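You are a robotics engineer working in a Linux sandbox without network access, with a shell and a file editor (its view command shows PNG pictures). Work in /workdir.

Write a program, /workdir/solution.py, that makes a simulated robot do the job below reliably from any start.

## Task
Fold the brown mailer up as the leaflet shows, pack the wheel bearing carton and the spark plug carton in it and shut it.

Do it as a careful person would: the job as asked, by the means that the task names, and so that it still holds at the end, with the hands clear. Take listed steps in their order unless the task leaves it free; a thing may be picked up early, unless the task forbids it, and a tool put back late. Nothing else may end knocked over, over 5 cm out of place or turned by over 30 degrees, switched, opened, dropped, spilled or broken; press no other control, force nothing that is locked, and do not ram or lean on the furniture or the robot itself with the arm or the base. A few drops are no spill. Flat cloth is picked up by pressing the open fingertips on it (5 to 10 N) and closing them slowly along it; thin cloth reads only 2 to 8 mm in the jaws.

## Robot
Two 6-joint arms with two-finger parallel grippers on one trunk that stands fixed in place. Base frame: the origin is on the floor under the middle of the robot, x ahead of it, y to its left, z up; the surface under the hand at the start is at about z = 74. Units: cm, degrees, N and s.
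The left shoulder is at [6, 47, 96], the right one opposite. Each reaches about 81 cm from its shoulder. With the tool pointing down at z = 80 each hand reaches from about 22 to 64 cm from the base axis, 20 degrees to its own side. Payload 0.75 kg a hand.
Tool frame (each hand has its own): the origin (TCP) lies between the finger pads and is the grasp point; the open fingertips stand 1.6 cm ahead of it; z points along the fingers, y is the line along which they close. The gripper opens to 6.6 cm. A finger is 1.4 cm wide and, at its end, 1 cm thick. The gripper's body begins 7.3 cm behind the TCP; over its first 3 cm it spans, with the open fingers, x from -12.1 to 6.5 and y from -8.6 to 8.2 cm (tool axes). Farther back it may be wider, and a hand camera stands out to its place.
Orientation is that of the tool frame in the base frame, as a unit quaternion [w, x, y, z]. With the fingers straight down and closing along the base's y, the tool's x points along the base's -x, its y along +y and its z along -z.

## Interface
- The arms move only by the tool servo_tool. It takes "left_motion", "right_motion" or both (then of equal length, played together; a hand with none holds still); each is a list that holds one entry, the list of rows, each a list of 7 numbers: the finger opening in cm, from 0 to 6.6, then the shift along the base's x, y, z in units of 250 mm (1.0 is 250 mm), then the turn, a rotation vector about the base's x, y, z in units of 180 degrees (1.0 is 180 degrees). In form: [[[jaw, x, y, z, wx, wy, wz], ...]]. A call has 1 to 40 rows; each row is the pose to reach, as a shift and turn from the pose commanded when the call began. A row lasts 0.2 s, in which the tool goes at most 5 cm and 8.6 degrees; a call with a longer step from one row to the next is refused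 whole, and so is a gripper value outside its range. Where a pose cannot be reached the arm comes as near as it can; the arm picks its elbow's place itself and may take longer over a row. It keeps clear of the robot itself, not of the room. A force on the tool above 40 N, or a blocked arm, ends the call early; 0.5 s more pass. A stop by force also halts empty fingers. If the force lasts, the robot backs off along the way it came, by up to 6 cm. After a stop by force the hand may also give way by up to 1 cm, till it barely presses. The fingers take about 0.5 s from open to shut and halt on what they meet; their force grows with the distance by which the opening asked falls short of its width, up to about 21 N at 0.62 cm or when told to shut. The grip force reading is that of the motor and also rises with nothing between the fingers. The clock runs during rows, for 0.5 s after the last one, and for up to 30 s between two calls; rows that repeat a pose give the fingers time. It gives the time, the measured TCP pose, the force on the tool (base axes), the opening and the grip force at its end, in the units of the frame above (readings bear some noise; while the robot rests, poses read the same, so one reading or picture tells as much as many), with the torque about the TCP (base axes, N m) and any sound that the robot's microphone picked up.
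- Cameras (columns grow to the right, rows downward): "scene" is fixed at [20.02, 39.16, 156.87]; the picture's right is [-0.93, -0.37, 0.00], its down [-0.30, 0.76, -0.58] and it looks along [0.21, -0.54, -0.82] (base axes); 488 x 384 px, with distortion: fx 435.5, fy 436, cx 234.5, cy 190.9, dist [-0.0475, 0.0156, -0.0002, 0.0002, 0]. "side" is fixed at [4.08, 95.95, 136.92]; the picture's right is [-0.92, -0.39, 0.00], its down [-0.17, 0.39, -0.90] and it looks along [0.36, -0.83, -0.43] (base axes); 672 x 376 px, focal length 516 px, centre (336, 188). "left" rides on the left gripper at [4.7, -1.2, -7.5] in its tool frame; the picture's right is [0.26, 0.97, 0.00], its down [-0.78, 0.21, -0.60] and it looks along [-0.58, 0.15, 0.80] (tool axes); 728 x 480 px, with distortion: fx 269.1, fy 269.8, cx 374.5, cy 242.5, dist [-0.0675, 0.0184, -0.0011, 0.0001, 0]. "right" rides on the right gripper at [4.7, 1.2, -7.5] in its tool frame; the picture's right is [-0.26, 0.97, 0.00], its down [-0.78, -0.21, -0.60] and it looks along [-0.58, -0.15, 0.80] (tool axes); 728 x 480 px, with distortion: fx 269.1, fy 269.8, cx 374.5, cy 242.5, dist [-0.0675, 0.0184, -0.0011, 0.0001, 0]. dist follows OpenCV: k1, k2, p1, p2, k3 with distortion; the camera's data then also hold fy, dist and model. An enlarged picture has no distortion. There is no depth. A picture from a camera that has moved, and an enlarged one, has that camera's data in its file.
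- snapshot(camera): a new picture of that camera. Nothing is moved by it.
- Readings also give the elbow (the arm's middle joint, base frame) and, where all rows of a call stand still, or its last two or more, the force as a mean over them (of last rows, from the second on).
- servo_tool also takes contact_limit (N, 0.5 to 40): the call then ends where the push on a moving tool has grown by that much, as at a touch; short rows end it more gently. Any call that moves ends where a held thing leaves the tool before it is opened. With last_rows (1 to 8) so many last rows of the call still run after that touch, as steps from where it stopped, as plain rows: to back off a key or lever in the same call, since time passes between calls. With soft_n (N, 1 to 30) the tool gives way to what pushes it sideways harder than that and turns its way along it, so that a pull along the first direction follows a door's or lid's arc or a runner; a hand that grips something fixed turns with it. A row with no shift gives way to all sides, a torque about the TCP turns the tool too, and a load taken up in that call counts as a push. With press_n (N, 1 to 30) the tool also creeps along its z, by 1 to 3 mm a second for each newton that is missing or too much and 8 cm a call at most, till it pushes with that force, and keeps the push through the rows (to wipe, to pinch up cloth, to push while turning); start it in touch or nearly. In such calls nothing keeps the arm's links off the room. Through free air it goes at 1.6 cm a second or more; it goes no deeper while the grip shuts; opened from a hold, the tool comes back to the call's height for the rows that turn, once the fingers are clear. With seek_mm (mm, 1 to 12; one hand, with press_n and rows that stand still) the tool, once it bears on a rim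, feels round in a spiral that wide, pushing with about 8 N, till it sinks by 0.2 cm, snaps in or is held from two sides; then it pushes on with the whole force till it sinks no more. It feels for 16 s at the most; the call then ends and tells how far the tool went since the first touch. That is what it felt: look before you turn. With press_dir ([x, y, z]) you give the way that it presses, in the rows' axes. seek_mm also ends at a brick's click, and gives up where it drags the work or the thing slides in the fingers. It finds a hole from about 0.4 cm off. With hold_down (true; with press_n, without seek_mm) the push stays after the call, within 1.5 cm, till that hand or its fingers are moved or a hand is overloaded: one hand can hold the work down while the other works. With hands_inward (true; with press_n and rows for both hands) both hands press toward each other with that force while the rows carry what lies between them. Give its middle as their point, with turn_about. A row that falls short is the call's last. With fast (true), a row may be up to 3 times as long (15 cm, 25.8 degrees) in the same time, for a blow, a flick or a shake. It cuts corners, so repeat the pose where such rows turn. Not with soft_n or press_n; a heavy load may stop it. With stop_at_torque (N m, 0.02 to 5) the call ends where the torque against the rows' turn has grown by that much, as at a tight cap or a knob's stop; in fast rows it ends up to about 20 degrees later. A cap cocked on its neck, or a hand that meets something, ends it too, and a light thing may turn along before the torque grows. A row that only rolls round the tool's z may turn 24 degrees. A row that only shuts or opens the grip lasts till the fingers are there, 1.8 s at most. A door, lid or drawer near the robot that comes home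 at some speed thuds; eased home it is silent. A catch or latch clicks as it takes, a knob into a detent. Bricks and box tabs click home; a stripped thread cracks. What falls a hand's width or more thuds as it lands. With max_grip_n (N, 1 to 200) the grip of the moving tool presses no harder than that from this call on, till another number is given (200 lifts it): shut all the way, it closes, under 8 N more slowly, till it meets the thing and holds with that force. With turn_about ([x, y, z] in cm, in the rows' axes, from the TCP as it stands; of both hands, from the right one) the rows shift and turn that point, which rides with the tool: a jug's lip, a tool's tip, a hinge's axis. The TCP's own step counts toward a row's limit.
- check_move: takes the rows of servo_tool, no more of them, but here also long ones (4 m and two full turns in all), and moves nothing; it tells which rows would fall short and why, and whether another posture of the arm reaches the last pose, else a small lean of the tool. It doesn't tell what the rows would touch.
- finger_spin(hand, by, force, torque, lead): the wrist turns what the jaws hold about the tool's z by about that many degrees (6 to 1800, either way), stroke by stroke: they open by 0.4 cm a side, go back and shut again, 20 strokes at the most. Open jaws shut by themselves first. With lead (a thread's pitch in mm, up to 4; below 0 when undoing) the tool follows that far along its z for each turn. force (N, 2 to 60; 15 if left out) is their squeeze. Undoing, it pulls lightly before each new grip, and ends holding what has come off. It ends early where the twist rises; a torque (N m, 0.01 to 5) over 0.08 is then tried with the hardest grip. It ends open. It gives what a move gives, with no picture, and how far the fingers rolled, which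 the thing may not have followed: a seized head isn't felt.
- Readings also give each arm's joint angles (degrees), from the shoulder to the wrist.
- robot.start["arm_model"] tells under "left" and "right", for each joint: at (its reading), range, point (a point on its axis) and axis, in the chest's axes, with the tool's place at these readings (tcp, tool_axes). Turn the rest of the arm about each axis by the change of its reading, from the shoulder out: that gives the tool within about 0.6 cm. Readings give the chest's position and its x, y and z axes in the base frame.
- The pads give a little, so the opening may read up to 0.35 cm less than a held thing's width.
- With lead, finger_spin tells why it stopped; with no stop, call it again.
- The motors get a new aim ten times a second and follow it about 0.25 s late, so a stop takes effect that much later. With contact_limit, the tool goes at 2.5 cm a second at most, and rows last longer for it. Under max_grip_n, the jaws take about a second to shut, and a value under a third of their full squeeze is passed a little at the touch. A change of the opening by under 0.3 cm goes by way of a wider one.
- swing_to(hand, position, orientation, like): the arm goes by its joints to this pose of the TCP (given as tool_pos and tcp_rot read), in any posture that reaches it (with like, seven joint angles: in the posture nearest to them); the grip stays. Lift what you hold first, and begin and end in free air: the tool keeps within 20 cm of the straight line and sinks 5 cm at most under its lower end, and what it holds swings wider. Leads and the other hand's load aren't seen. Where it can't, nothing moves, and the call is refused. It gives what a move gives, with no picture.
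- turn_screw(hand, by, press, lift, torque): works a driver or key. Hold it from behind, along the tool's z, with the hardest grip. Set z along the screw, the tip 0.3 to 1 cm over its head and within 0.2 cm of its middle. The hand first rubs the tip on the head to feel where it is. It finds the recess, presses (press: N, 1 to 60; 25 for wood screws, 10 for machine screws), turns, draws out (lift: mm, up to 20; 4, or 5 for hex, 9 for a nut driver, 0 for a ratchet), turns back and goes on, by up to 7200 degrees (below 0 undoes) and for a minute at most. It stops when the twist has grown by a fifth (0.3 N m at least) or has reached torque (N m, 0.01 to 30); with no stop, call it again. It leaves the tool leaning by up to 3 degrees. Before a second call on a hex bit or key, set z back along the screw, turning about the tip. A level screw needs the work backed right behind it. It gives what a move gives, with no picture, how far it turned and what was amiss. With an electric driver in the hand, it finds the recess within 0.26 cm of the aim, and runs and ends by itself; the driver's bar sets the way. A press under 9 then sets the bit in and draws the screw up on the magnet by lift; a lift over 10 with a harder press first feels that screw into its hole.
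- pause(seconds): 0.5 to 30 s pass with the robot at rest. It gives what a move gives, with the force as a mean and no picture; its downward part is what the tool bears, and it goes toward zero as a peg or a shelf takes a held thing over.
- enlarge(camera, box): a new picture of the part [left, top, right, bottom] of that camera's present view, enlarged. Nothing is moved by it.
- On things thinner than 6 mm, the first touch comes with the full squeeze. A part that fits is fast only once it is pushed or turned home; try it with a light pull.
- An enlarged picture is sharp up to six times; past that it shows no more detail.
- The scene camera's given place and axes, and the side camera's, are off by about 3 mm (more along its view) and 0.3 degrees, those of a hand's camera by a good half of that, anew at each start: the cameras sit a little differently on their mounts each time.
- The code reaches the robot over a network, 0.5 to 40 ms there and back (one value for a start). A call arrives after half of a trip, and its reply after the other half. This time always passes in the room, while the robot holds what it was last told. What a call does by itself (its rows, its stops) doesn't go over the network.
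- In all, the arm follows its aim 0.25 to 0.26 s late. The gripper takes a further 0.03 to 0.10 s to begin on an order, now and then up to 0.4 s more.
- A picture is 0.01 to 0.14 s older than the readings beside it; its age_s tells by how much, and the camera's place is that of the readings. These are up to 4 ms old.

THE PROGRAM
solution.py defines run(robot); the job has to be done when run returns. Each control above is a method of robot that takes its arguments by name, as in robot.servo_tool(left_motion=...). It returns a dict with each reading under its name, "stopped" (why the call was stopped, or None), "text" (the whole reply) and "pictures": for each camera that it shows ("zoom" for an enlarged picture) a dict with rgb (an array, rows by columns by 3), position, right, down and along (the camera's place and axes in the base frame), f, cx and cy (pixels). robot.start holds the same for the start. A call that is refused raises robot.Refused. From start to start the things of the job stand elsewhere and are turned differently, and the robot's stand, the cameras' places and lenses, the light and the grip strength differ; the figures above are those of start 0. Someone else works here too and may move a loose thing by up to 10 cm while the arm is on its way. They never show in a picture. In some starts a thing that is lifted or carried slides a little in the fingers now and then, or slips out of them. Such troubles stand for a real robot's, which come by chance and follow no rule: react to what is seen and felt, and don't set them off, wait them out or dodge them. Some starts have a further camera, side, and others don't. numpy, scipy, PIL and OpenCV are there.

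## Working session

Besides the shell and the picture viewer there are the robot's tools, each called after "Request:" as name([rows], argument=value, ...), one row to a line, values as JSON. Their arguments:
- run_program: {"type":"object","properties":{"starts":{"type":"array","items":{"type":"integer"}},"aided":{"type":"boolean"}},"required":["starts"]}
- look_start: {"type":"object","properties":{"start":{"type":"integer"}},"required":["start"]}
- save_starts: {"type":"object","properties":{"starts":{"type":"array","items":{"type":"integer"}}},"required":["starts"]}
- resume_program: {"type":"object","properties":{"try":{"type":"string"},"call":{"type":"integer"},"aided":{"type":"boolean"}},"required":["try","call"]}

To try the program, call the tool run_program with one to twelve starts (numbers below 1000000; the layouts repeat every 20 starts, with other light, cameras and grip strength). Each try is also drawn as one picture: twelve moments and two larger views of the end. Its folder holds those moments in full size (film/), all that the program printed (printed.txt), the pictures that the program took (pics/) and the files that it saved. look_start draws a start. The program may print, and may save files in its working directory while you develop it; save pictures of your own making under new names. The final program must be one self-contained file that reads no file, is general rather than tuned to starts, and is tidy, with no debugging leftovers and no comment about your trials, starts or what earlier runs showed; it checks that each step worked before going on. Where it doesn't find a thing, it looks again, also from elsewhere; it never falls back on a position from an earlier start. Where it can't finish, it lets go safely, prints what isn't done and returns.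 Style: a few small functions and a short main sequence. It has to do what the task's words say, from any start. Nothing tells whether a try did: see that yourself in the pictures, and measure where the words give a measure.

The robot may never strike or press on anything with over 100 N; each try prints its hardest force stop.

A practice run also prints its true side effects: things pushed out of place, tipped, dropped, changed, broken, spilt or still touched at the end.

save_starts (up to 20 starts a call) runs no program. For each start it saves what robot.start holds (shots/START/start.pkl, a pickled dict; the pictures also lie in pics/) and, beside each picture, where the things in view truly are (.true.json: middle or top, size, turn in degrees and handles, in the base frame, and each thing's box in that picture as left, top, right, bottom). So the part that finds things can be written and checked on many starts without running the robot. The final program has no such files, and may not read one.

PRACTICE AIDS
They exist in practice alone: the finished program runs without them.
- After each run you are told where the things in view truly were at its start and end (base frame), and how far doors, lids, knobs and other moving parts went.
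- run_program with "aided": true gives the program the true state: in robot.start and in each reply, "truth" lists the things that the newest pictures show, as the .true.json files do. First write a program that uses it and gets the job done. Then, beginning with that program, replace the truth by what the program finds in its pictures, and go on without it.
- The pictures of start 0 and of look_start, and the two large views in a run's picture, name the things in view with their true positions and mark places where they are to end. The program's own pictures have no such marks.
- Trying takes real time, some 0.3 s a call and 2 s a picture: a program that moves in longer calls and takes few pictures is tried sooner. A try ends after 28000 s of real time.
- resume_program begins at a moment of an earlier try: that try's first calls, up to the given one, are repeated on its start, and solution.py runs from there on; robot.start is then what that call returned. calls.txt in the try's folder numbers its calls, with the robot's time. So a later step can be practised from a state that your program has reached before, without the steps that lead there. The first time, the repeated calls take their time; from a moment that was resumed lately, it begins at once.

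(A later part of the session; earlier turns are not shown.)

```bash
cd /workdir; cat src/b_vision.py; cat lib.py
```

```text
# Seeing

def reading(reply, hand):
    w, x, y, z = reply[hand + '_tcp_rot']
    R = Rotation.from_quat([x, y, z, w]).as_matrix()
    return A(reply[hand + '_tool_pos']) + TIP * R[:, 2], R


def sample(image, xy):
    """Interpolated values at pixel positions, NaN outside the picture."""
    flat = np.nan_to_num(xy).reshape(len(xy), -1, 2).astype('f')
    values = cv2.remap(image, flat[..., 0], flat[..., 1], cv2.INTER_LINEAR, borderValue=(np.nan,) * 3)
    return values.reshape(xy.shape[:-1] + image.shape[2:])


def cardness(rgb):
    return (rgb[..., 0] - .6 * rgb[..., 1] - .4 * rgb[..., 2]) / (rgb.sum(-1) + 25)


def new_calibration():
    """Per camera its mounting error and the cardness of table and card; per arm its joints' errors."""
    keys = [*SIDE, *(camera + ' mount' for camera in ('scene', 'side', *SIDE))]
    return {key: np.zeros(6) for key in keys}


class View:
    """One picture with the robot's posture at that moment."""

    def __init__(self, camera, picture, reply, cal):
        self.camera, self.picture = camera, picture
        self.joints = {hand: inverse(hand, *reading(reply, hand)) for hand in SIDE}
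        self.jaws = {hand: reply[hand + '_opening'] for hand in SIDE}
        self.mount = hom(picture['position'], np.c_[picture['right'], picture['down'], picture['along']])
        if camera in SIDE:
            self.mount = np.linalg.inv(hom(*reading(reply, camera))) @ self.mount
        self.rgb = cv2.GaussianBlur(picture['rgb'].astype('f'), (0, 0), .7)
        self.update(cal)

    def pose(self, cal):
        error = cal[self.camera + ' mount']
        T = self.mount @ hom(error[:3], rot(error[3:]))
        return hom(*forward(self.camera, self.joints[self.camera] + cal[self.camera])) @ T if self.camera in SIDE else T

    def update(self, cal):
        """Work out the camera's place, the robot's pixels and how much each pixel looks like card (0 to 1)."""
        self.T, colour = self.pose(cal), cardness(self.rgb)
        self.robot = self.robot_mask(cal)
        table = np.median(colour)
        table, card = cal.get(self.camera + ' colours', (table, table + .12))
        self.card = np.clip((colour - table) / (card - table), 0, 1).astype('f')

    def project(self, points, T=None):
        T, c = self.T if T is None else T, self.picture
        d = (points - T[:3, 3]) @ T[:3, :3]
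        x, y = (d[..., i] / np.maximum(d[..., 2], .5) for i in (0, 1))
        k1, k2, p1, p2, _ = c.get('dist', np.zeros(5))
        r = np.minimum(x * x + y * y, 4)
        g = 1 + k1 * r + k2 * r * r
        x, y = x * g + 2 * p1 * x * y + p2 * (r + 2 * x * x), y * g + p1 * (r + 2 * y * y) + 2 * p2 * x * y
        return np.clip(np.stack([x * c['f'] + c['cx'], y * c.get('fy', c['f']) + c['cy']], -1), -1e4, 1e4)

    def rays(self, pixels):
        c = self.picture
        K = A([[c['f'], 0, c['cx']], [0, c.get('fy', c['f']), c['cy']], [0, 0, 1]], float)
        xy = cv2.undistortPoints(A(pixels, float).reshape(-1, 1, 2), K, A(c.get('dist', np.zeros(5)), float))[:, 0]
        return np.c_[xy, np.ones(len(xy))] @ self.T[:3, :3].T

    def robot_mask(self, cal):
        height, width = self.rgb.shape[:2]
        grid = np.stack(np.meshgrid(np.arange(3, width, 6), np.arange(3, height, 6)), -1)
        rays, solids = self.rays(grid), [(np.eye(4), A([((-20, 19), (-60, 60), (80, 84))]))]
        for hand, q in self.joints.items():
            base, elbow, wrist, axes, _ = chain(hand, q + cal[hand])
            own = int(hand == self.camera)
            boxes = hand_boxes(self.jaws[hand])[own:] + A([-1, 1]) * (.15 if own else .7)
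            solids.append((hom(*forward(hand, q + cal[hand])), boxes))
            for a, b in ((base - 13 * UP, base), (base, elbow), (elbow, wrist)):
                solids.append((hom(a, frame(b - a, axes[1])), A([((-5, 5), (-6, 6), (-4, norm(b - a) + 4))])))
        hit = np.zeros(len(rays), bool)
        for T, boxes in solids:
            origin, slopes = (self.T[:3, 3] - T[:3, 3]) @ T[:3, :3], 1 / (rays @ T[:3, :3] + 1e-9)
            for box in boxes:
                a, b = (box[:, 0] - origin) * slopes, (box[:, 1] - origin) * slopes
                hit |= np.maximum(np.minimum(a, b).max(1), 0) < np.maximum(a, b).min(1)
        mask = cv2.dilate(hit.reshape(grid.shape[:2]).astype('f'), np.ones((2, 2)))
        return cv2.resize(mask, (width, height))

    def render(self, room, T=None, scale=1):
        """The mailer's silhouette, given its edge points."""
        T = self.T if T is None else T
        mask = np.zeros((A(self.rgb.shape[:2]) * scale).astype(int), np.uint8)
        pixels = np.round(((self.project(room, T) + .5) * scale - .5) * 8).astype(np.int32)
        ahead = (room - T[:3, 3]) @ T[:3, 2] > 1
        for i in range(len(PANELS)):
            outline = pixels[ahead & (EDGE_PANEL == i)]
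            if len(outline) > 2:
                cv2.fillPoly(mask, [outline], 1, shift=3)
        return mask

    def contour(self, state, T):
        """The edge points that lie on the silhouette: panel, blank point, pixel and outward normal."""
        inner = EDGE + ALONG * .1
        room = in_room(state, inner)
        middle, ahead, beside, above = (self.project(in_room(state, inner + d), T) for d in
                                        (0, ALONG * .05, np.cross(ALONG, UP) * .05, UP * .05))
        normal = (ahead - middle)[:, ::-1] * [1, -1]
        normal *= (np.sign(((beside - middle) * normal).sum(1)) / (norm(normal) + 1e-9))[:, None]
        points = inner + np.sign(((above - middle) * normal).sum(1))[:, None] * UP * THICK / 2
        pixels = self.project(in_room(state, points), T)
        outside = pixels[:, None] + normal[:, None] * A([2, 4, 6])[:, None]
        covered = sample(self.render(in_room(state, EDGE), T, 2).astype('f'), outside * 2 + .5).max(1) + sample(self.robot, outside).max(1)
        keep = (covered == 0) & ((room - T[:3, 3]) @ T[:3, 2] > 3)
        return EDGE_PANEL[keep], points[keep], pixels[keep], normal[keep]

    def match(self, state, T, reach):
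        """The contour's points, each moved to the strongest card edge within reach (pixels)."""
        panel, points, pixels, normal = self.contour(state, T)
        if not len(panel):
            return panel, points, pixels, normal
        steps, k = np.arange(-reach - 3, reach + 4), np.arange(len(panel))
        line = pixels[:, None] + normal[:, None] * steps[:, None]
        card = sample(self.card, line)
        drop = (card[:, 1:-5] + card[:, 2:-4] - card[:, 4:-2] - card[:, 5:-1]) / 2
        drop = np.nan_to_num(drop * (sample(self.robot, line)[:, 6:] == 0))
        best = np.argmax(drop * (1 - .4 * (steps[3:-3] / reach) ** 2), 1)
        i = np.clip(best, 1, 2 * reach - 1)
        bend = np.minimum(drop[k, i - 1] - 2 * drop[k, i] + drop[k, i + 1], -1e-6)
        shift = i - reach + np.clip((drop[k, i - 1] - drop[k, i + 1]) / 2 / bend, -1, 1)
        keep = (drop[k, best] > .25) & (best == i)
        return panel[keep], points[keep], (pixels + normal * shift[:, None])[keep], normal[keep]

    def pixel_size(self, point):
        return norm(point - self.T[:3, 3]) / self.picture['f']


def fit(views, known, spread, reaches):
    """Adjust the entries of known (mailer state and calibration) that spread names, so that the silhouettes fit.

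    Returns the adjusted entries and the share of the expected contour that was found."""
    sigma = np.concatenate([np.atleast_1d(s) for s in spread.values()])
    cuts = np.cumsum([np.size(s) for s in spread.values()])[:-1]

    def varied(x):
        parts = np.split(x * sigma, cuts)
        return {**known, **{key: known[key] + d.reshape(np.shape(known[key])) for key, d in zip(spread, parts)}}

    def misses(x, found):
        now = varied(x)
        panel, points, pixels, normal = map(np.concatenate, zip(*found))
        rooms = np.split(in_room(now, points, panel), np.cumsum([len(f[0]) for f in found])[:-1])
        return ((np.concatenate([v.project(r, v.pose(now)) for v, r in zip(views, rooms)]) - pixels) * normal).sum(1)

    x = np.zeros(len(sigma))
    for reach in reaches:
        now = varied(x)
        found = [v.match(now, v.pose(now), reach) for v in views]
        miss = misses(x, found)
        slope = np.stack([(misses(x + d * 1e-3, found) - miss) * 1e3 for d in np.eye(len(x))], 1)
        step = 0 * x
        for widen in np.linspace(3, 1, 10):
            scale = max(reach / 6, 1) * widen
            weight = .1 / (scale ** 2 + (miss + slope @ step) ** 2)
            step = -np.linalg.solve(slope.T * weight @ slope + np.eye(len(x)), slope.T @ (weight * miss) + x)
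        x = x + step
    now = varied(x)
    expected = sum(len(v.contour(now, v.pose(now))[0]) for v in views)
    return now, (abs(misses(x, found)) < 2).sum() / (expected + 20)


def find_blank(views):
    """Search the table for the flat blank; returns its state and the share of it that was seen."""
    xs, ys = np.arange(0, 85, .5), np.arange(-50, 50, .5)
    ground = np.stack([*np.meshgrid(xs, ys), np.full((len(ys), len(xs)), TABLE)], -1)
    votes = 0
    for view in views:
        evidence = np.maximum(2 * view.card - 1, view.robot - 1)
        votes = votes + np.nan_to_num(sample(evidence, view.project(ground))) * ((ground - view.T[:3, 3]) @ view.T[:3, 2] > 1)
    votes, best = np.clip(votes, -1, 1).astype('f'), (-1e9,)
    for yaw in range(-180, 180, 3):
        corners, shape = in_room({'x': 27, 'y': 27, 'yaw': yaw}, EDGE)[:, :2] * 2, np.zeros((109, 109), 'f')
        for i in range(len(PANELS)):
            cv2.fillPoly(shape, [np.round(corners[EDGE_PANEL == i]).astype(np.int32)], 1)
        score = cv2.filter2D(votes, -1, shape, borderType=cv2.BORDER_CONSTANT) / shape.sum()
        row, column = np.unravel_index(score.argmax(), score.shape)
        best = max(best, (score.max(), xs[column], ys[row], yaw))
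    return dict(dict.fromkeys(CREASES, 0.0), x=best[1], y=best[2], yaw=float(best[3])), best[0]


def learn_colours(views, state, cal):
    """Note for each camera how table and card look in it."""
    room = in_room(state, EDGE)
    for camera in {view.camera for view in views}:
        table, card = [], []
        for view in (v for v in views if v.camera == camera):
            mask, colour, free = view.render(room), cardness(view.rgb), view.robot == 0
            table.append(colour[free & (cv2.dilate(mask, np.ones((25, 25))) > cv2.dilate(mask, np.ones((7, 7))))])
            card.append(colour[free & (cv2.erode(mask, np.ones((5, 5))) > 0)])
        table, card = np.concatenate(table), np.concatenate(card)
        if min(len(table), len(card)) > 200 and np.median(card) > np.median(table) + .05:
            cal[camera + ' colours'] = (np.median(table), np.median(card))
    for view in views:
        view.update(cal)


def calibrate(views, state, cal):
    """Fit the joints' and cameras' errors to pictures of the flat blank; returns the state and how well all agree."""
    spread = {'x': 2, 'y': 2, 'yaw': 4}
    for camera in sorted({view.camera for view in views}):
        spread[camera + ' mount'] = np.full(6, .15 if camera in SIDE else .3)
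        if camera in SIDE:
            spread[camera] = A([.6, .5, .5, 1.8, 1.8, 2.5])
    for reaches in ((40, 30, 20, 12), (12, 6, 4, 3)):
        zero = new_calibration()
        known, agreement = fit(views, {**cal, **state}, spread, reaches)
        state = {key: known[key] for key in state}
        cal.update({key: known[key] for key in zero})
        for view in views:
            view.update(cal)
        learn_colours(views, state, cal)
    return state, agreement
import pickle,json,glob,sys,time,os
for f in sorted(glob.glob('/workdir/src/[ab]_*.py')): exec(open(f).read())
np.set_printoptions(precision=2,suppress=True,linewidth=200)
def shot(n):
    st=pickle.load(open(f'/workdir/shots/{n}/start.pkl','rb')); tr={}
    for f in glob.glob(f'/workdir/shots/{n}/pics/*.true.json'): tr.update({k['name']:k for k in json.load(open(f))['things']})
    return st,tr
def overlay(v,state=None):
    im=v.picture['rgb'][...,::-1].copy(); im[v.robot>.5]=im[v.robot>.5]//2+A([60,0,60],np.uint8)
    if state:
        for p in v.contour(state,v.T)[2]: cv2.circle(im,tuple(np.round(p).astype(int)),1,(0,0,255),-1)
    return im
def montage(ims,cols,W,name='/workdir/pics/m.png'):
    ims=[cv2.resize(i,None,fx=(s:=min(W/i.shape[1],W*.75/i.shape[0])),fy=s,interpolation=cv2.INTER_AREA if s<1 else cv2.INTER_CUBIC) for i in ims]; H=max(i.shape[0] for i in ims)
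    out=np.zeros((H*((len(ims)+cols-1)//cols),W*cols,3),np.uint8)
    for k,i in enumerate(ims): out[k//cols*H:k//cols*H+i.shape[0],k%cols*W:k%cols*W+i.shape[1]]=i[:,:W]
    cv2.imwrite(name,out)
```

```bash
cd /workdir; cat dev/steps.py
```

```text
HOME=(36.5,0.,-90.)
def align(b,m):
    for _ in range(8):
        st=m.st; turn=(HOME[2]-st['yaw']+180)%360-180
        if abs(turn)<3 and np.hypot(st['x']-HOME[0],st['y']-HOME[1])<.8: return
        turn/=np.ceil(abs(turn)/50); c0=m.at(0,3.5,.16); c1=A([HOME[0]+3.5,HOME[1],c0[2]])
        def track(uv): return [c0+(c1-c0)*t+rz(turn*t)@(m.at(*uv,.16)-c0) for t in np.linspace(0,1,7)]
        spots=[(s*u,v) for s in(-1,1) for u,v in((12.5,0),(17.5,0),(6,-7.5),(5.5,16),(4,22))]
        def cost(pair):
            l,r=(A(track(p)) for p in pair)
            far=max(np.hypot(l[:,0]-6,l[:,1]-47).max(),np.hypot(r[:,0]-6,r[:,1]+47).max())
            return max(0,24-(l-r)[:,1].min())+max(0,far-60)+max(0,27-min(l[:,0].min(),r[:,0].min()))+.01*np.abs(l+r-2*c1)[3].sum()+.01*np.linalg.norm(l-r,axis=1)[0]
        pair=min(((p,q) for p in spots for q in spots),key=cost)
        way={h:[(p+low(R:=outward(h,p,10))*UP,R,0) for p in track(uv)] for h,uv in zip(SIDE,pair)}
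        at=lambda z,i=0:{h:(w[i][0]+z*UP,*w[i][1:]) for h,w in way.items()}
        b.go(**at(4),step=3.5); b.go(**at(1),step=.7); b.go(**at(-.65),step=.5,free=False)
        b.go(**{h:[(p-.65*UP,R,j) for p,R,j in w] for h,w in way.items()},step=.8,free=False); b.show('dragged')
        b.go(**at(4,-1),step=1.5); m.expect(x=(c1-3.5*rz(turn)@m.dir(0,1,0))[0],y=(c1-3.5*rz(turn)@m.dir(0,1,0))[1],yaw=st['yaw']+turn); m.look('aligned')
    raise Fail('align')
def hook(b,m,h,name,edge,end,goal,over=5):
    _,at,ax,_=PANELS[name]; a=b.arm[h]
    for pre in (.9,1.1,.8,1.3,1):
        b.zoom('scene',m.at(*edge),12); m.look('',False)
        T=m.on(name); out=m.dir(-ax[1],ax[0],0); L=(A(edge)-at)@[-ax[1],ax[0]]; O=app(T,[*edge,0])-L*out; O[2]=TABLE; j=5.0
        R0=near(h,O,frame(-UP,out))
        def pose(t,r,tilt,j,dz=0):
            R=rv(np.cross(UP,out)*tilt)@R0; c,s=cs(tilt); y=c*out-s*UP; c,s=cs(t)
            return O+(r*c+.08*s)*out+(r*s+dz)*UP-y*j/2,R,j
        arc=lambda ts:[pose(t,L-pre,3+min(t,50)*.25,j) for t in ts]
        p,R,_=pose(0,L+.7,3,6.6); move(b,h,p+3*UP,R,6.6,over); touch(b,h,p,.15,R,6.6)
        b.go(**{h:[pose(0,L-pre,3,j,-.15)]*2},step=.5,free=False); b.show('in g%.1f'%a.grip,[h])
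        b.go(**{h:arc([2,5,9,*np.arange(15,end,10),end])},step=.5,free=False); m.look('hooked',False)
        p,R,_=pose(end*.6,L+1.5,12,j); b.go(**{h:[(p,R),(p+4*UP,R,6.6)]}); m.look('let go',False)
        if goal(m.st) or DRY: return True
    raise Fail(name)
def wing_grip(m,back,w,d=0,j=.2,tip=0):
    c,s=cs(np.interp(back+tip,(10,100),(0,26))); Q=rv(m.dir(1,0,0)*tip); O=m.at(0,-4.6)
    T=hom(Q,O-Q@O)@m.on('wingR',back=back,wingR=w,lid=0); z=T[:3,:3]@[-c,-s,0]
    return app(T,[10.2,15.3,0])-z*d,framex(z,T[:3,:3]@[0,1,0]),j
def fork(b,m):
    m.look(at=(5,11,3),rad=14); p,R,_=wing_grip(m,0,45,5); move(b,'right',p,R,3,10)
    b.go(right=wing_grip(m,0,45,0,3),step=1); b.settle('right'); b.go(right=wing_grip(m,0,45),free=False)
def wing(b,m):
    hold(b,m,'left',-7,15.5,depth=1,over=5,lean=24)
    hook(b,m,'right','wingR',(12.82,15.8),85,lambda st:st['wingR']>25); m.expect(wingR=40)
def prime(b,m):
    hold(b,m,'left',1,-6,depth=.9); fork(b,m)
    b.go(right=[wing_grip(m,0,45,tip=t) for t in range(5,51,5)],free=False); m.peek('tipped',at=(0,0,4),rad=16)
    b.go(right=[wing_grip(m,0,45,tip=t) for t in (40,30,20)],free=False)
    b.go(right=[wing_grip(m,0,45,0,3,20),wing_grip(m,0,45,5,3,20)]); lift(b,'left'); m.expect(front=12); m.look('primed',at=(0,0,4),rad=16)
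    if m.st['front']<3: raise Fail('prime')
def front(b,m):
    hold(b,m,'left',-.5,1,framex(m.dir(.85,0,-1),m.dir(-1,-.1,0)),depth=1.1); m.look('held',at=(3,-5,2),rad=12)
    h='right'; out=m.dir(0,-1,0); L=5.85; O=m.at(4.2,-4.6,.08)
    def tool(tilt,lean): return rv(np.cross(UP,out)*tilt)@rv(-out*lean)@framex(-UP,m.dir(-1,0,0))
    def pose(t,r,j=4,z=None):
        tilt=np.interp(t,(0,50),(8,18)); c,s=cs(tilt); y=c*out-s*UP; c,s=cs(t)
        return O+(r*c+.08*s)*out+(r*s if z is None else z)*UP-y*j/2,tool(tilt,np.interp(t,(10,60),(0,15))),j
    def pinch(t,j=0): c,s=cs(t); return O+3.4*(c*out+s*UP),tool(90-t,np.interp(t,(90,140),(15,28))),j
    p,R,_=pose(0,L+.9,6,.3); move(b,h,p+3*UP,R,6,8); b.go(right=(p,),step=.7)
    b.go(right=pose(0,L-.6,5,.3),step=.5,free=False)
    b.go(right=[pose(t,L-1.2,5 if t<25 else 4 if t<35 else 3) for t in (10,15,20,30,40,50,60,68)],step=.5,free=False)
    if m.peek('68',z=False)['front']<40 and not DRY: raise Fail('front')
    b.go(right=[pinch(72,1.5),pinch(72),pinch(72)],step=.7,free=False); m.peek('pinched g%.1f'%b.arm[h].grip,z=False)
    p=b.arm['left'].goal[0]; b.go(left=[(p+m.dir(-.5,0,1)*3,),(m.at(-18,0,10),)])
    b.go(right=[pinch(t) for t in (80,90,100,110,120,130,141)],step=.8,free=False); m.peek('135',z=False); wait(b,15); b.go(right=[pinch(t) for t in(130,120,105,88)],step=1,free=False)
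    p,R,_=pinch(88); b.go(right=[(p,R,3),(p-5*R[:,2],R,3),(m.at(18,0,10),)]); m.expect(front=88); m.look('front')
def back(b,m):
    hold(b,m,'left',-1.5,-.5,framex(m.dir(.2,.3,-1),m.dir(.4,1,0)),over=10); fork(b,m)
    way=lambda t,j=.2:wing_grip(m,t,np.interp(t,(0,30,140),(45,45,-12)),j=j)
    m.expect(back=95,wingR=15); b.go(right=[way(t) for t in range(5,101,5)],free=False)
    if m.peek('100',at=(3,3,5),rad=16)['back']<80: raise Fail('back')
    b.go(right=way(100,0),free=False)
    p=b.arm['left'].goal[0]; b.go(left=[(p+m.dir(-.2,-.2,1)*7,),(m.at(-24,-5,12),)]); b.ghost=None
    b.go(right=[way(t,0) for t in range(105,141,5)],free=False); m.peek('top',z=False)
    R=rv(m.dir(0,-1,0)*25)@framex(-UP,m.dir(0,-1,0)); press=lambda t:against(m.on('back',back=t),(-3.5,9.7),R)
    away=[(press(125)[0]+m.dir(0,1,1)*3,R,0),(m.at(-18,7,12),R,0)]
    move(b,'left',*away[1]); b.go(left=away[0],step=3); b.go(left=press(130),step=.7)
    b.go(left=press(152),right=wing_grip(m,144,-12,j=0),step=.4,free=False); m.peek('pressed',at=(3,3,5),rad=16)
    wait(b,15); b.go(left=[press(128),*away],right=wing_grip(m,138,-12,j=0),free=False)
    b.go(right=[wing_grip(m,t,w,j=0) for t,w in ((130,-8),(120,-2),(110,2),(100,4),(88,4))],free=False); m.peek('back',z=False)
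    p,R,_=wing_grip(m,88,4); b.go(right=[(p,R,4),(p-6*R[:,2],R,4)]); m.expect(back=86,wingR=0); m.look('free',at=(0,3,4),rad=14)
def hand_of(s): return 'right' if s>0 else 'left'
def clamp(b,m,s):
    """hand of side s pinches the front wall"""
    h=hand_of(s); c,n=cs(32); tilt=7 if min(m.st['topL'],m.st['topR'])>70 else 3; R=rv(m.dir(1,0,0)*tilt)@framex(m.dir(-s*n,0,-c),m.dir(-s,0,0)); p=app(m.on('front'),[s*5.0,-8.7,0])
    move(b,h,p-4*R[:,2],R,3,10); b.go(**{h:(p,)},step=1); b.settle(h); b.go(**{h:[(p,R,0),(app(m.on('front',front=90-tilt),[s*5.0,-8.7,0]),)]},free=False); m.look('clamp g%.1f'%b.arm[h].grip,False)
    home=(37.5,-4.,-90.) if s>0 else (37.5,1.,-90.)
    if abs(home[2]-m.st['yaw'])>3 or np.hypot(m.st['x']-home[0],m.st['y']-home[1])>1: recentre(b,m,h,home)
    b.go(**{h:(b.arm[h].goal[0]-.7*UP,)},step=.5,free=False); b.show('pressed',[h])
def unclamp(b,m,s):
    h=hand_of(s); p,R=b.arm[h].goal; p=p+.5*UP; b.go(**{h:(p,)},step=.5,free=False); b.go(**{h:[(p,R,3),(p-5*R[:,2],R,3),(m.at(s*22,-7,11),)]})
def ear(b,m,s,f,top=150):
    h=hand_of(s); name=('bear' if f>0 else 'fear')+('R' if s>0 else 'L')
    def pose(t,r=3,z=2.3):
        az=np.interp(t,(30,110),(0,35 if f>0 else 22)); c,n=cs(az); R=framex(m.dir(-s*c,n,-1),-UP)
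        c,n=cs(t); e=m.dir(s*c,-f*n,0); N=m.dir(s*n,f*c,0)
        return m.at(s*8.34,f*4.6,z)+r*e+N*(.08+.5*abs(N@R[:,0])+.9*abs(N@R[:,1])),R,0
    p,R,_=pose(-25); move(b,h,p+m.dir(s,0,1)*6,R,0,8); b.go(**{h:(p,)},step=1.5)
    b.go(**{h:[pose(t) for t in (*range(-10,top,20),top)]},step=.6,free=False); m.peek(name,at=(s*8,0,4),rad=12); wait(b,15)
    b.go(**{h:[pose(120),pose(85),(m.at(s*16,0,7),pose(100)[1])]}); m.expect(**{name:88}); m.look(name,z=False)
def ears(b,m,s):
    clamp(b,m,-s); m.look('clamped',at=(s*8,0,4),rad=12)
    for f in(-1,1): ear(b,m,s,f,145 if f<0 else 153)
def raise_side(b,m,s):
    h=hand_of(s); g=hand_of(-s); k='R' if s>0 else 'L'; out=m.dir(s,0,0); O=m.at(s*8.58,-2); R=rv(np.cross(UP,out)*30)@framex(-UP,m.dir(0,-1,0)); j=5
    def pose(t,r):
        c,n=cs(30); y=c*out-n*UP; c,n=cs(t)
        return O+r*(c*out+n*UP)-y*j/2,R,j
    low=b.arm[g].goal[0]; p=pose(3.3,14)[0]; move(b,h,p+3*UP,R,j,9)
    b.go(**{g:(low+2.7*UP,),h:(p,)},step=.7,free=False); m.peek('lifted',at=(s*12,0,2),rad=12)
    b.go(**{h:pose(4,11.1)},step=.5,free=False); m.peek('under',at=(s*12,0,2),rad=12)
    b.go(**{g:(low,),h:pose(12,10.6)},step=.5,free=False)
    b.go(**{h:[pose(*w) for w in((25,9.8),(35,9.2))]},step=.5,free=False); m.peek('35',at=(s*10,0,4),rad=12)
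    b.go(**{h:[pose(*w) for w in((50,8.5),(65,8),(85,7.7))]},step=.6,free=False); m.peek('85',at=(s*10,0,4),rad=12); wait(b,10)
    b.go(**{h:[pose(*w) for w in((70,8),(45,9),(30,13.5),(40,18))]}); m.expect(**{'outer'+k:50,'top'+k:20,'inner'+k:10}); m.look('raised',at=(s*10,0,4),rad=12)
def roll_side(b,m,s):
    h=hand_of(s); k='R' if s>0 else 'L'
    def pose(u,z,tilt,j,v=-1.5):
        c,n=cs(tilt); y=m.dir(s*c,0,-n); R=rv(m.dir(12,0,0)*12)@framex(m.dir(-s*n,0,-c),m.dir(0,1,0))
        return m.at(s*u,v,z)+y*j/2,R,j
    p,R,_=pose(19,6,15,0); move(b,h,p+m.dir(s,0,1)*4,R,0,12); b.go(**{h:(p,)},step=1.5)
    look=lambda t:m.peek(t,at=(s*8,0,5),rad=11)
    b.go(**{h:[pose(*w) for w in((15,6,17,0),(11.5,7.7,20,0),(8.5,8.5,22,0))]},step=.6,free=False); look('up')
    b.go(**{h:[pose(*w) for w in((7,8.7,24,1.5),(6.3,8.4,25,3),(5.4,7.6,26,4.5),(4.8,6.8,26,4.5))]},step=.6,free=False); look('over')
    b.go(**{h:[pose(*w) for w in((4.4,5.4,15,4.5),(4.25,4,0,4.5))]},step=.5,free=False); look('down')
    b.go(**{h:[pose(*w) for w in((4.75,3.4,0,4),(5.25,3,0,3.5),(5.75,2.6,0,3),(6.25,2.4,0,2.5),(7.2,2.4,0,1.5))]},step=.5,free=False); b.heard=''
    for force in (9,6,12):
        b.go(**{h:[pose(8.33,2.4,0,0)]*3},step=.5,free=False,max_grip_n=200); look('pinched g%.1f'%b.arm[h].grip)
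        b.go(**{h:[pose(8.33,2.4,0,0)]*2+[pose(8.33,.6,0,0)]},step=.3,free=False,max_grip_n=force); look('down %d g%.1f'%(force,b.arm[h].grip))
        if 'click' in b.heard or DRY: break
        b.go(**{h:[pose(7.2,1,0,1.5),pose(7.2,2.4,0,1.5)]},step=.5,free=False)
    else: raise Fail('latch')
    p,R,_=pose(8.33,1.2,0,0); b.go(**{h:[(p,R,3),(p-8*R[:,2],R,3),(m.at(s*22,-5,12),)]},max_grip_n=200); m.expect(**{n+k:90 for n in('outer','top','inner')}); m.look('left',at=(s*8,0,5),rad=11)
def beside(m,s,u,z,j,**kw):
    """inner face of the front finger at u, z before the lid"""
    T=m.on('lid',**kw); c,n=cs(65); R=T[:3,:3]@framex([-s*n,-c,0],[0,-1,0])
    return app(T,[s*u,15.2,z-j/2]),R,j
def straighten(b,m,s):
    h=hand_of(s); p,R,_=beside(m,s,10.5,-3.5,0); move(b,h,p+m.dir(s,0,0)*7,R,0,12); b.go(**{h:(p,)},step=1.5)
    b.go(**{h:beside(m,s,10.5,-.6,0,back=91,lid=0)},step=.5,free=False); m.peek('pushed',at=(s*5,3,8),rad=14); wait(b,5)
    b.go(**{h:[(p,R),(p+m.dir(s,0,0)*7,R)]},step=.7); m.expect(back=84); m.look('straight',at=(s*5,3,8),rad=14)
def sound(b): return [l for l in b.r['text'].split('\n') if 'sound' in l or 'click' in l or 'heard' in l]
CARTONS={'spark plug carton':(8.8,2.2,2.0),'wheel bearing carton':(4.3,4.3,1.6)}
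def strain(h,p,R):
    q,D=ik(h,p-TIP*R[:,2],R)
    return max(0,D-57)+max(0,abs(q[5])-130)/10+max(0,abs(q[3])-100)/10+max(0,q[4]-115)/3+max(0,25-q[4])/5+abs(q[5])/500
def carry(b,m,name,to,yaw):
    b.snap('scene'); t=b.truth[name]; h='right'; size=CARTONS[name]; p=A([*t['centre'][:2],TABLE+.35]); to=A([*to,p[2]+.1]); n=90 if size[0]==size[1] else 180
    opts=[(rv((y:=rz(t['yaw']+a)@[0,1,0])*lean)@frame(-UP,y),rz(yaw-t['yaw']+k),lean) for a in range(0,360,n) for k in range(0,360,n) for lean in(0,10,-10,20,-20,30,-30)]
    R,Q,_=min(opts,key=lambda o:strain(h,p,o[0])+strain(h,to,o[1]@o[0])+abs(o[2])*.02)
    j=min(6.6,size[1]+2.6); p[2]+=low(R)*.7; to[2]+=low(R)*.7
    move(b,h,p+4*UP,R,j,7); b.go(right=(p,),step=1); b.settle(h); b.go(right=[(p,R,0)]*2,free=False); b.show('gripped g%.1f'%b.arm[h].grip,[h])
    if not b.go(right=(p+3*UP,),step=.7) or b.arm[h].opening<1 and not DRY: b.go(right=[(None,None,j),(p+7*UP,)]); return carry(b,m,name,to[:2],yaw)
    move(b,h,to+2*UP,Q@R,0,7); b.go(right=(to,),step=.7); b.go(right=[(to,Q@R,j)]*2+[(to+6*UP,)])
def clear(b,m):
    carry(b,m,'wheel bearing carton',(28,-26),0); carry(b,m,'spark plug carton',(46,-27),0)
def recentre(b,m,h,HOME):
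    p,R=b.arm[h].goal; Q=rz(HOME[2]-m.st['yaw']); b.go(**{h:(A([*HOME[:2],TABLE])+Q@(p-m.at(0,0)),Q@R)},step=.7,turn=3,free=False)
    m.expect(x=HOME[0],y=HOME[1],yaw=HOME[2]); m.look('recentred')
def swap(b,m,s): unclamp(b,m,-s); clamp(b,m,s)
def put(b,m,name,u,v,turn,lean,j):
    b.snap('scene'); t=b.truth[name]; h='right'; size=CARTONS[name]; p=A([*t['centre'][:2],TABLE+.5]); n=90 if size[0]==size[1] else 180
    R1=rz(turn)@rv(m.dir(1,0,0)*lean)@framex(-UP,m.dir(0,1,0) if n==90 else m.dir(1,0,0)); yaw=np.degrees(np.arctan2(R1[1,1],R1[0,1]))-90
    R=min((rz(t['yaw']+a-yaw)@R1 for a in range(0,360,n)),key=lambda R:strain(h,p,R)); p[2]+=low(R)*.7; to=m.at(u,v,p[2]-TABLE+.3)
    move(b,h,p+4*UP,R,min(6.6,size[1]+2.6),10); b.go(right=(p,),step=1); b.settle(h); b.go(right=[(p,R,0)]*2,free=False); b.show('gripped g%.1f'%b.arm[h].grip,[h])
    over=to+6.8*UP-m.dir(0,1,0)*2.2
    b.go(right=(p+3*UP,),step=.7); move(b,h,m.at(22,-6,8),R1,0,8); b.go(right=(over,)); b.go(right=[(to,)],step=.7); m.peek('placed',rad=13)
    b.go(right=[(to,R1,j)]*2+[(to+2.5*UP,),(over,)],step=1); b.go(right=(m.at(22,-6,8),)); m.look('packed',rad=13); t=b.truth[name]
    print(name,rz(-m.st['yaw'])@(t['centre']-m.at(0,0)),t['yaw']-m.st['yaw'],t['tilt'])
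def pack(b,m):
    unclamp(b,m,-1); m.look('free',rad=13); put(b,m,'wheel bearing carton',3.2,1.9,0,24,4.8); put(b,m,'spark plug carton',-2.3,-.5,-15,5,2.7)
def tuck(b,m,s):
    h=hand_of(s)
    def pose(t,j=0,d=0,**kw):
        T=m.on('tuck',tuck=t,**kw); c,n=cs(68); R=T[:3,:3]@framex([-s*n,-c,0],[0,1,0])
        return app(T,[s*4.6,22.0,0])-d*R[:,2],R,j
    p,R,_=pose(0,4,6); move(b,h,p+m.dir(s,0,0)*6,R,4,16); b.go(**{h:pose(0,4)},step=1); b.settle(h); b.go(**{h:[pose(0)]*2},free=False); m.peek('got g%.1f'%b.arm[h].grip,at=(0,3,10),rad=14)
    b.go(**{h:[pose(t) for t in range(10,101,10)]},step=.7,free=False); m.peek('bent',at=(0,3,10),rad=14)
    b.go(**{h:[pose(t) for t in (85,70,55)]},step=.7,free=False); b.go(**{h:[pose(55,3),pose(55,3,7)]}); m.expect(tuck=55); m.look('tuck',at=(0,3,10),rad=14)
def fold_wing(b,m,s,top=152):
    h=hand_of(s); name='wing'+('R' if s>0 else 'L'); pose=lambda *a,**kw:beside(m,s,*a,**kw)
    fwd=dict(back=89,lid=3)
    p,R,_=pose(12,-3.5,1); move(b,h,p+m.dir(s,0,0)*6,R,1,12); b.go(**{h:(p,)},step=1.5)
    b.go(**{h:[pose(11.6,-.5,2,**fwd),pose(11,1.2,4,**fwd),pose(9.8,2.4,5.5,**fwd),pose(8.3,3,6,**fwd)]},step=.6,free=False); m.peek('90',at=(s*5,3,10),rad=12)
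    fwd=dict(back=88,lid=1)
    b.go(**{h:[pose(6.5,3.1,5,**fwd),pose(5,3,3.8,**fwd),pose(2.6,2.9,3.2,**fwd)]},step=.6,free=False); m.peek('140',at=(s*5,3,10),rad=12)
    j=5.05*cs(top)[1]+.1; b.go(**{h:[pose(2.2,j-.1,j,**fwd)]*2},step=.6,free=False); m.peek('top',at=(s*5,3,10),rad=12); wait(b,15); m.peek('held',at=(s*5,3,10),rad=12)
    b.go(**{h:[pose(2.6,z,z+.4,**fwd) for z in(3,3.8,4.6,5.4,6.2)]+[pose(15,6.2,6.6,**fwd)]},step=1); m.expect(**{name:92}); m.look(name,at=(0,3,10),rad=14)
    if m.st[name]<84: raise Fail(name)
def against(T,uv,R):
    N=-T[:3,2]; return app(T,[*uv,0])+N*(.08+.6*abs(N@R[:,0])+.9*abs(N@R[:,1])),R,0
def shut(b,m):
    unclamp(b,m,-1); m.look('free',at=(0,2,9),rad=13); look=lambda t:m.peek(t,at=(0,0,7),rad=12)
    def q(lid,tuck,r=2.5,back=90):
        g=np.interp(back+lid+tuck,(150,260),(0,30)); R=rv(m.dir(1,0,0)*g)@rv(m.dir(0,-1,0)*22)@framex(-UP,m.dir(0,-1,0))
        return against(m.on('tuck',back=back,lid=lid,tuck=tuck),(0,19.45+r),R)
    def p(lid,r=3): return against(m.on('lid',back=90,lid=lid),(1.5,10.5+r),rv(m.dir(0,1,0)*36)@framex(-UP,m.dir(-1,0,0)))
    x,R,_=q(m.st['lid'],m.st['tuck'],back=m.st['back']); N=m.dir(0,1,1); move(b,'left',x+2*N+UP,R,0,21); b.go(left=[(x+1.5*N,),(x,)],step=.7)
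    b.go(left=[q(*w) for w in((0,60),(2,75),(8,88))],step=.5,free=False); look('8/88')
    b.go(left=[q(*w) for w in((15,90),(22,92),(30,93),(38,95))],step=.5,free=False); m.expect(back=90,lid=38,tuck=95); st=look('38/95')
    if st['lid']<28 and not DRY: raise Fail('lid')
    x,R,_=p(38); move(b,'right',x+m.dir(1,1,1)*4,R,0,14); b.go(right=[(x+1.2*N,),p(39)],step=.6); look('both')
    for ws in ([(42,103),(45,112)],[(50,116),(55,118),(60,117),(65,115)],[(70,110,1.9),(75,105,1.3)]):
        b.go(left=[q(*w) for w in ws],right=[p(w[0]) for w in ws],step=.4,free=False); m.expect(lid=ws[-1][0],tuck=ws[-1][1]); look(str(ws[-1]))
    x=b.arm['left'].goal[0]; b.go(left=[(x+m.dir(0,-1,.3)*2,),(x+m.dir(0,-1,2)*5,)],step=.7); look('off')
    b.go(right=[p(t) for t in(80,85,90,96)],step=.3,free=False); m.expect(lid=90,tuck=90); look('down')
    R=b.arm['left'].goal[1]; x=against(m.on('lid',back=90,lid=90),(-2,17.8),R)[0]; b.go(left=[(x+3*UP,),(x-.7*UP,)],step=.5,free=False); look('pressed'); wait(b,15); look('held')
    b.go(right=(p(90)[0]+4*UP,),step=.7); look('right off'); b.go(left=(x+4*UP,),step=.7); look('left off')
    b.go(left=(m.at(-20,-5,14),),right=(m.at(20,-5,14),)); wait(b,10); m.look('end',at=(0,0,5),rad=12)
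STEPS=[(clear,),(align,),(wing,),(prime,),(front,),(back,),(ears,1),(unclamp,-1),(ears,-1),(raise_side,-1),(roll_side,-1),(swap,-1),(raise_side,1),(roll_side,1),(pack,),(clamp,1),(tuck,-1),(fold_wing,-1),(swap,-1),(fold_wing,1),(shut,)]
```

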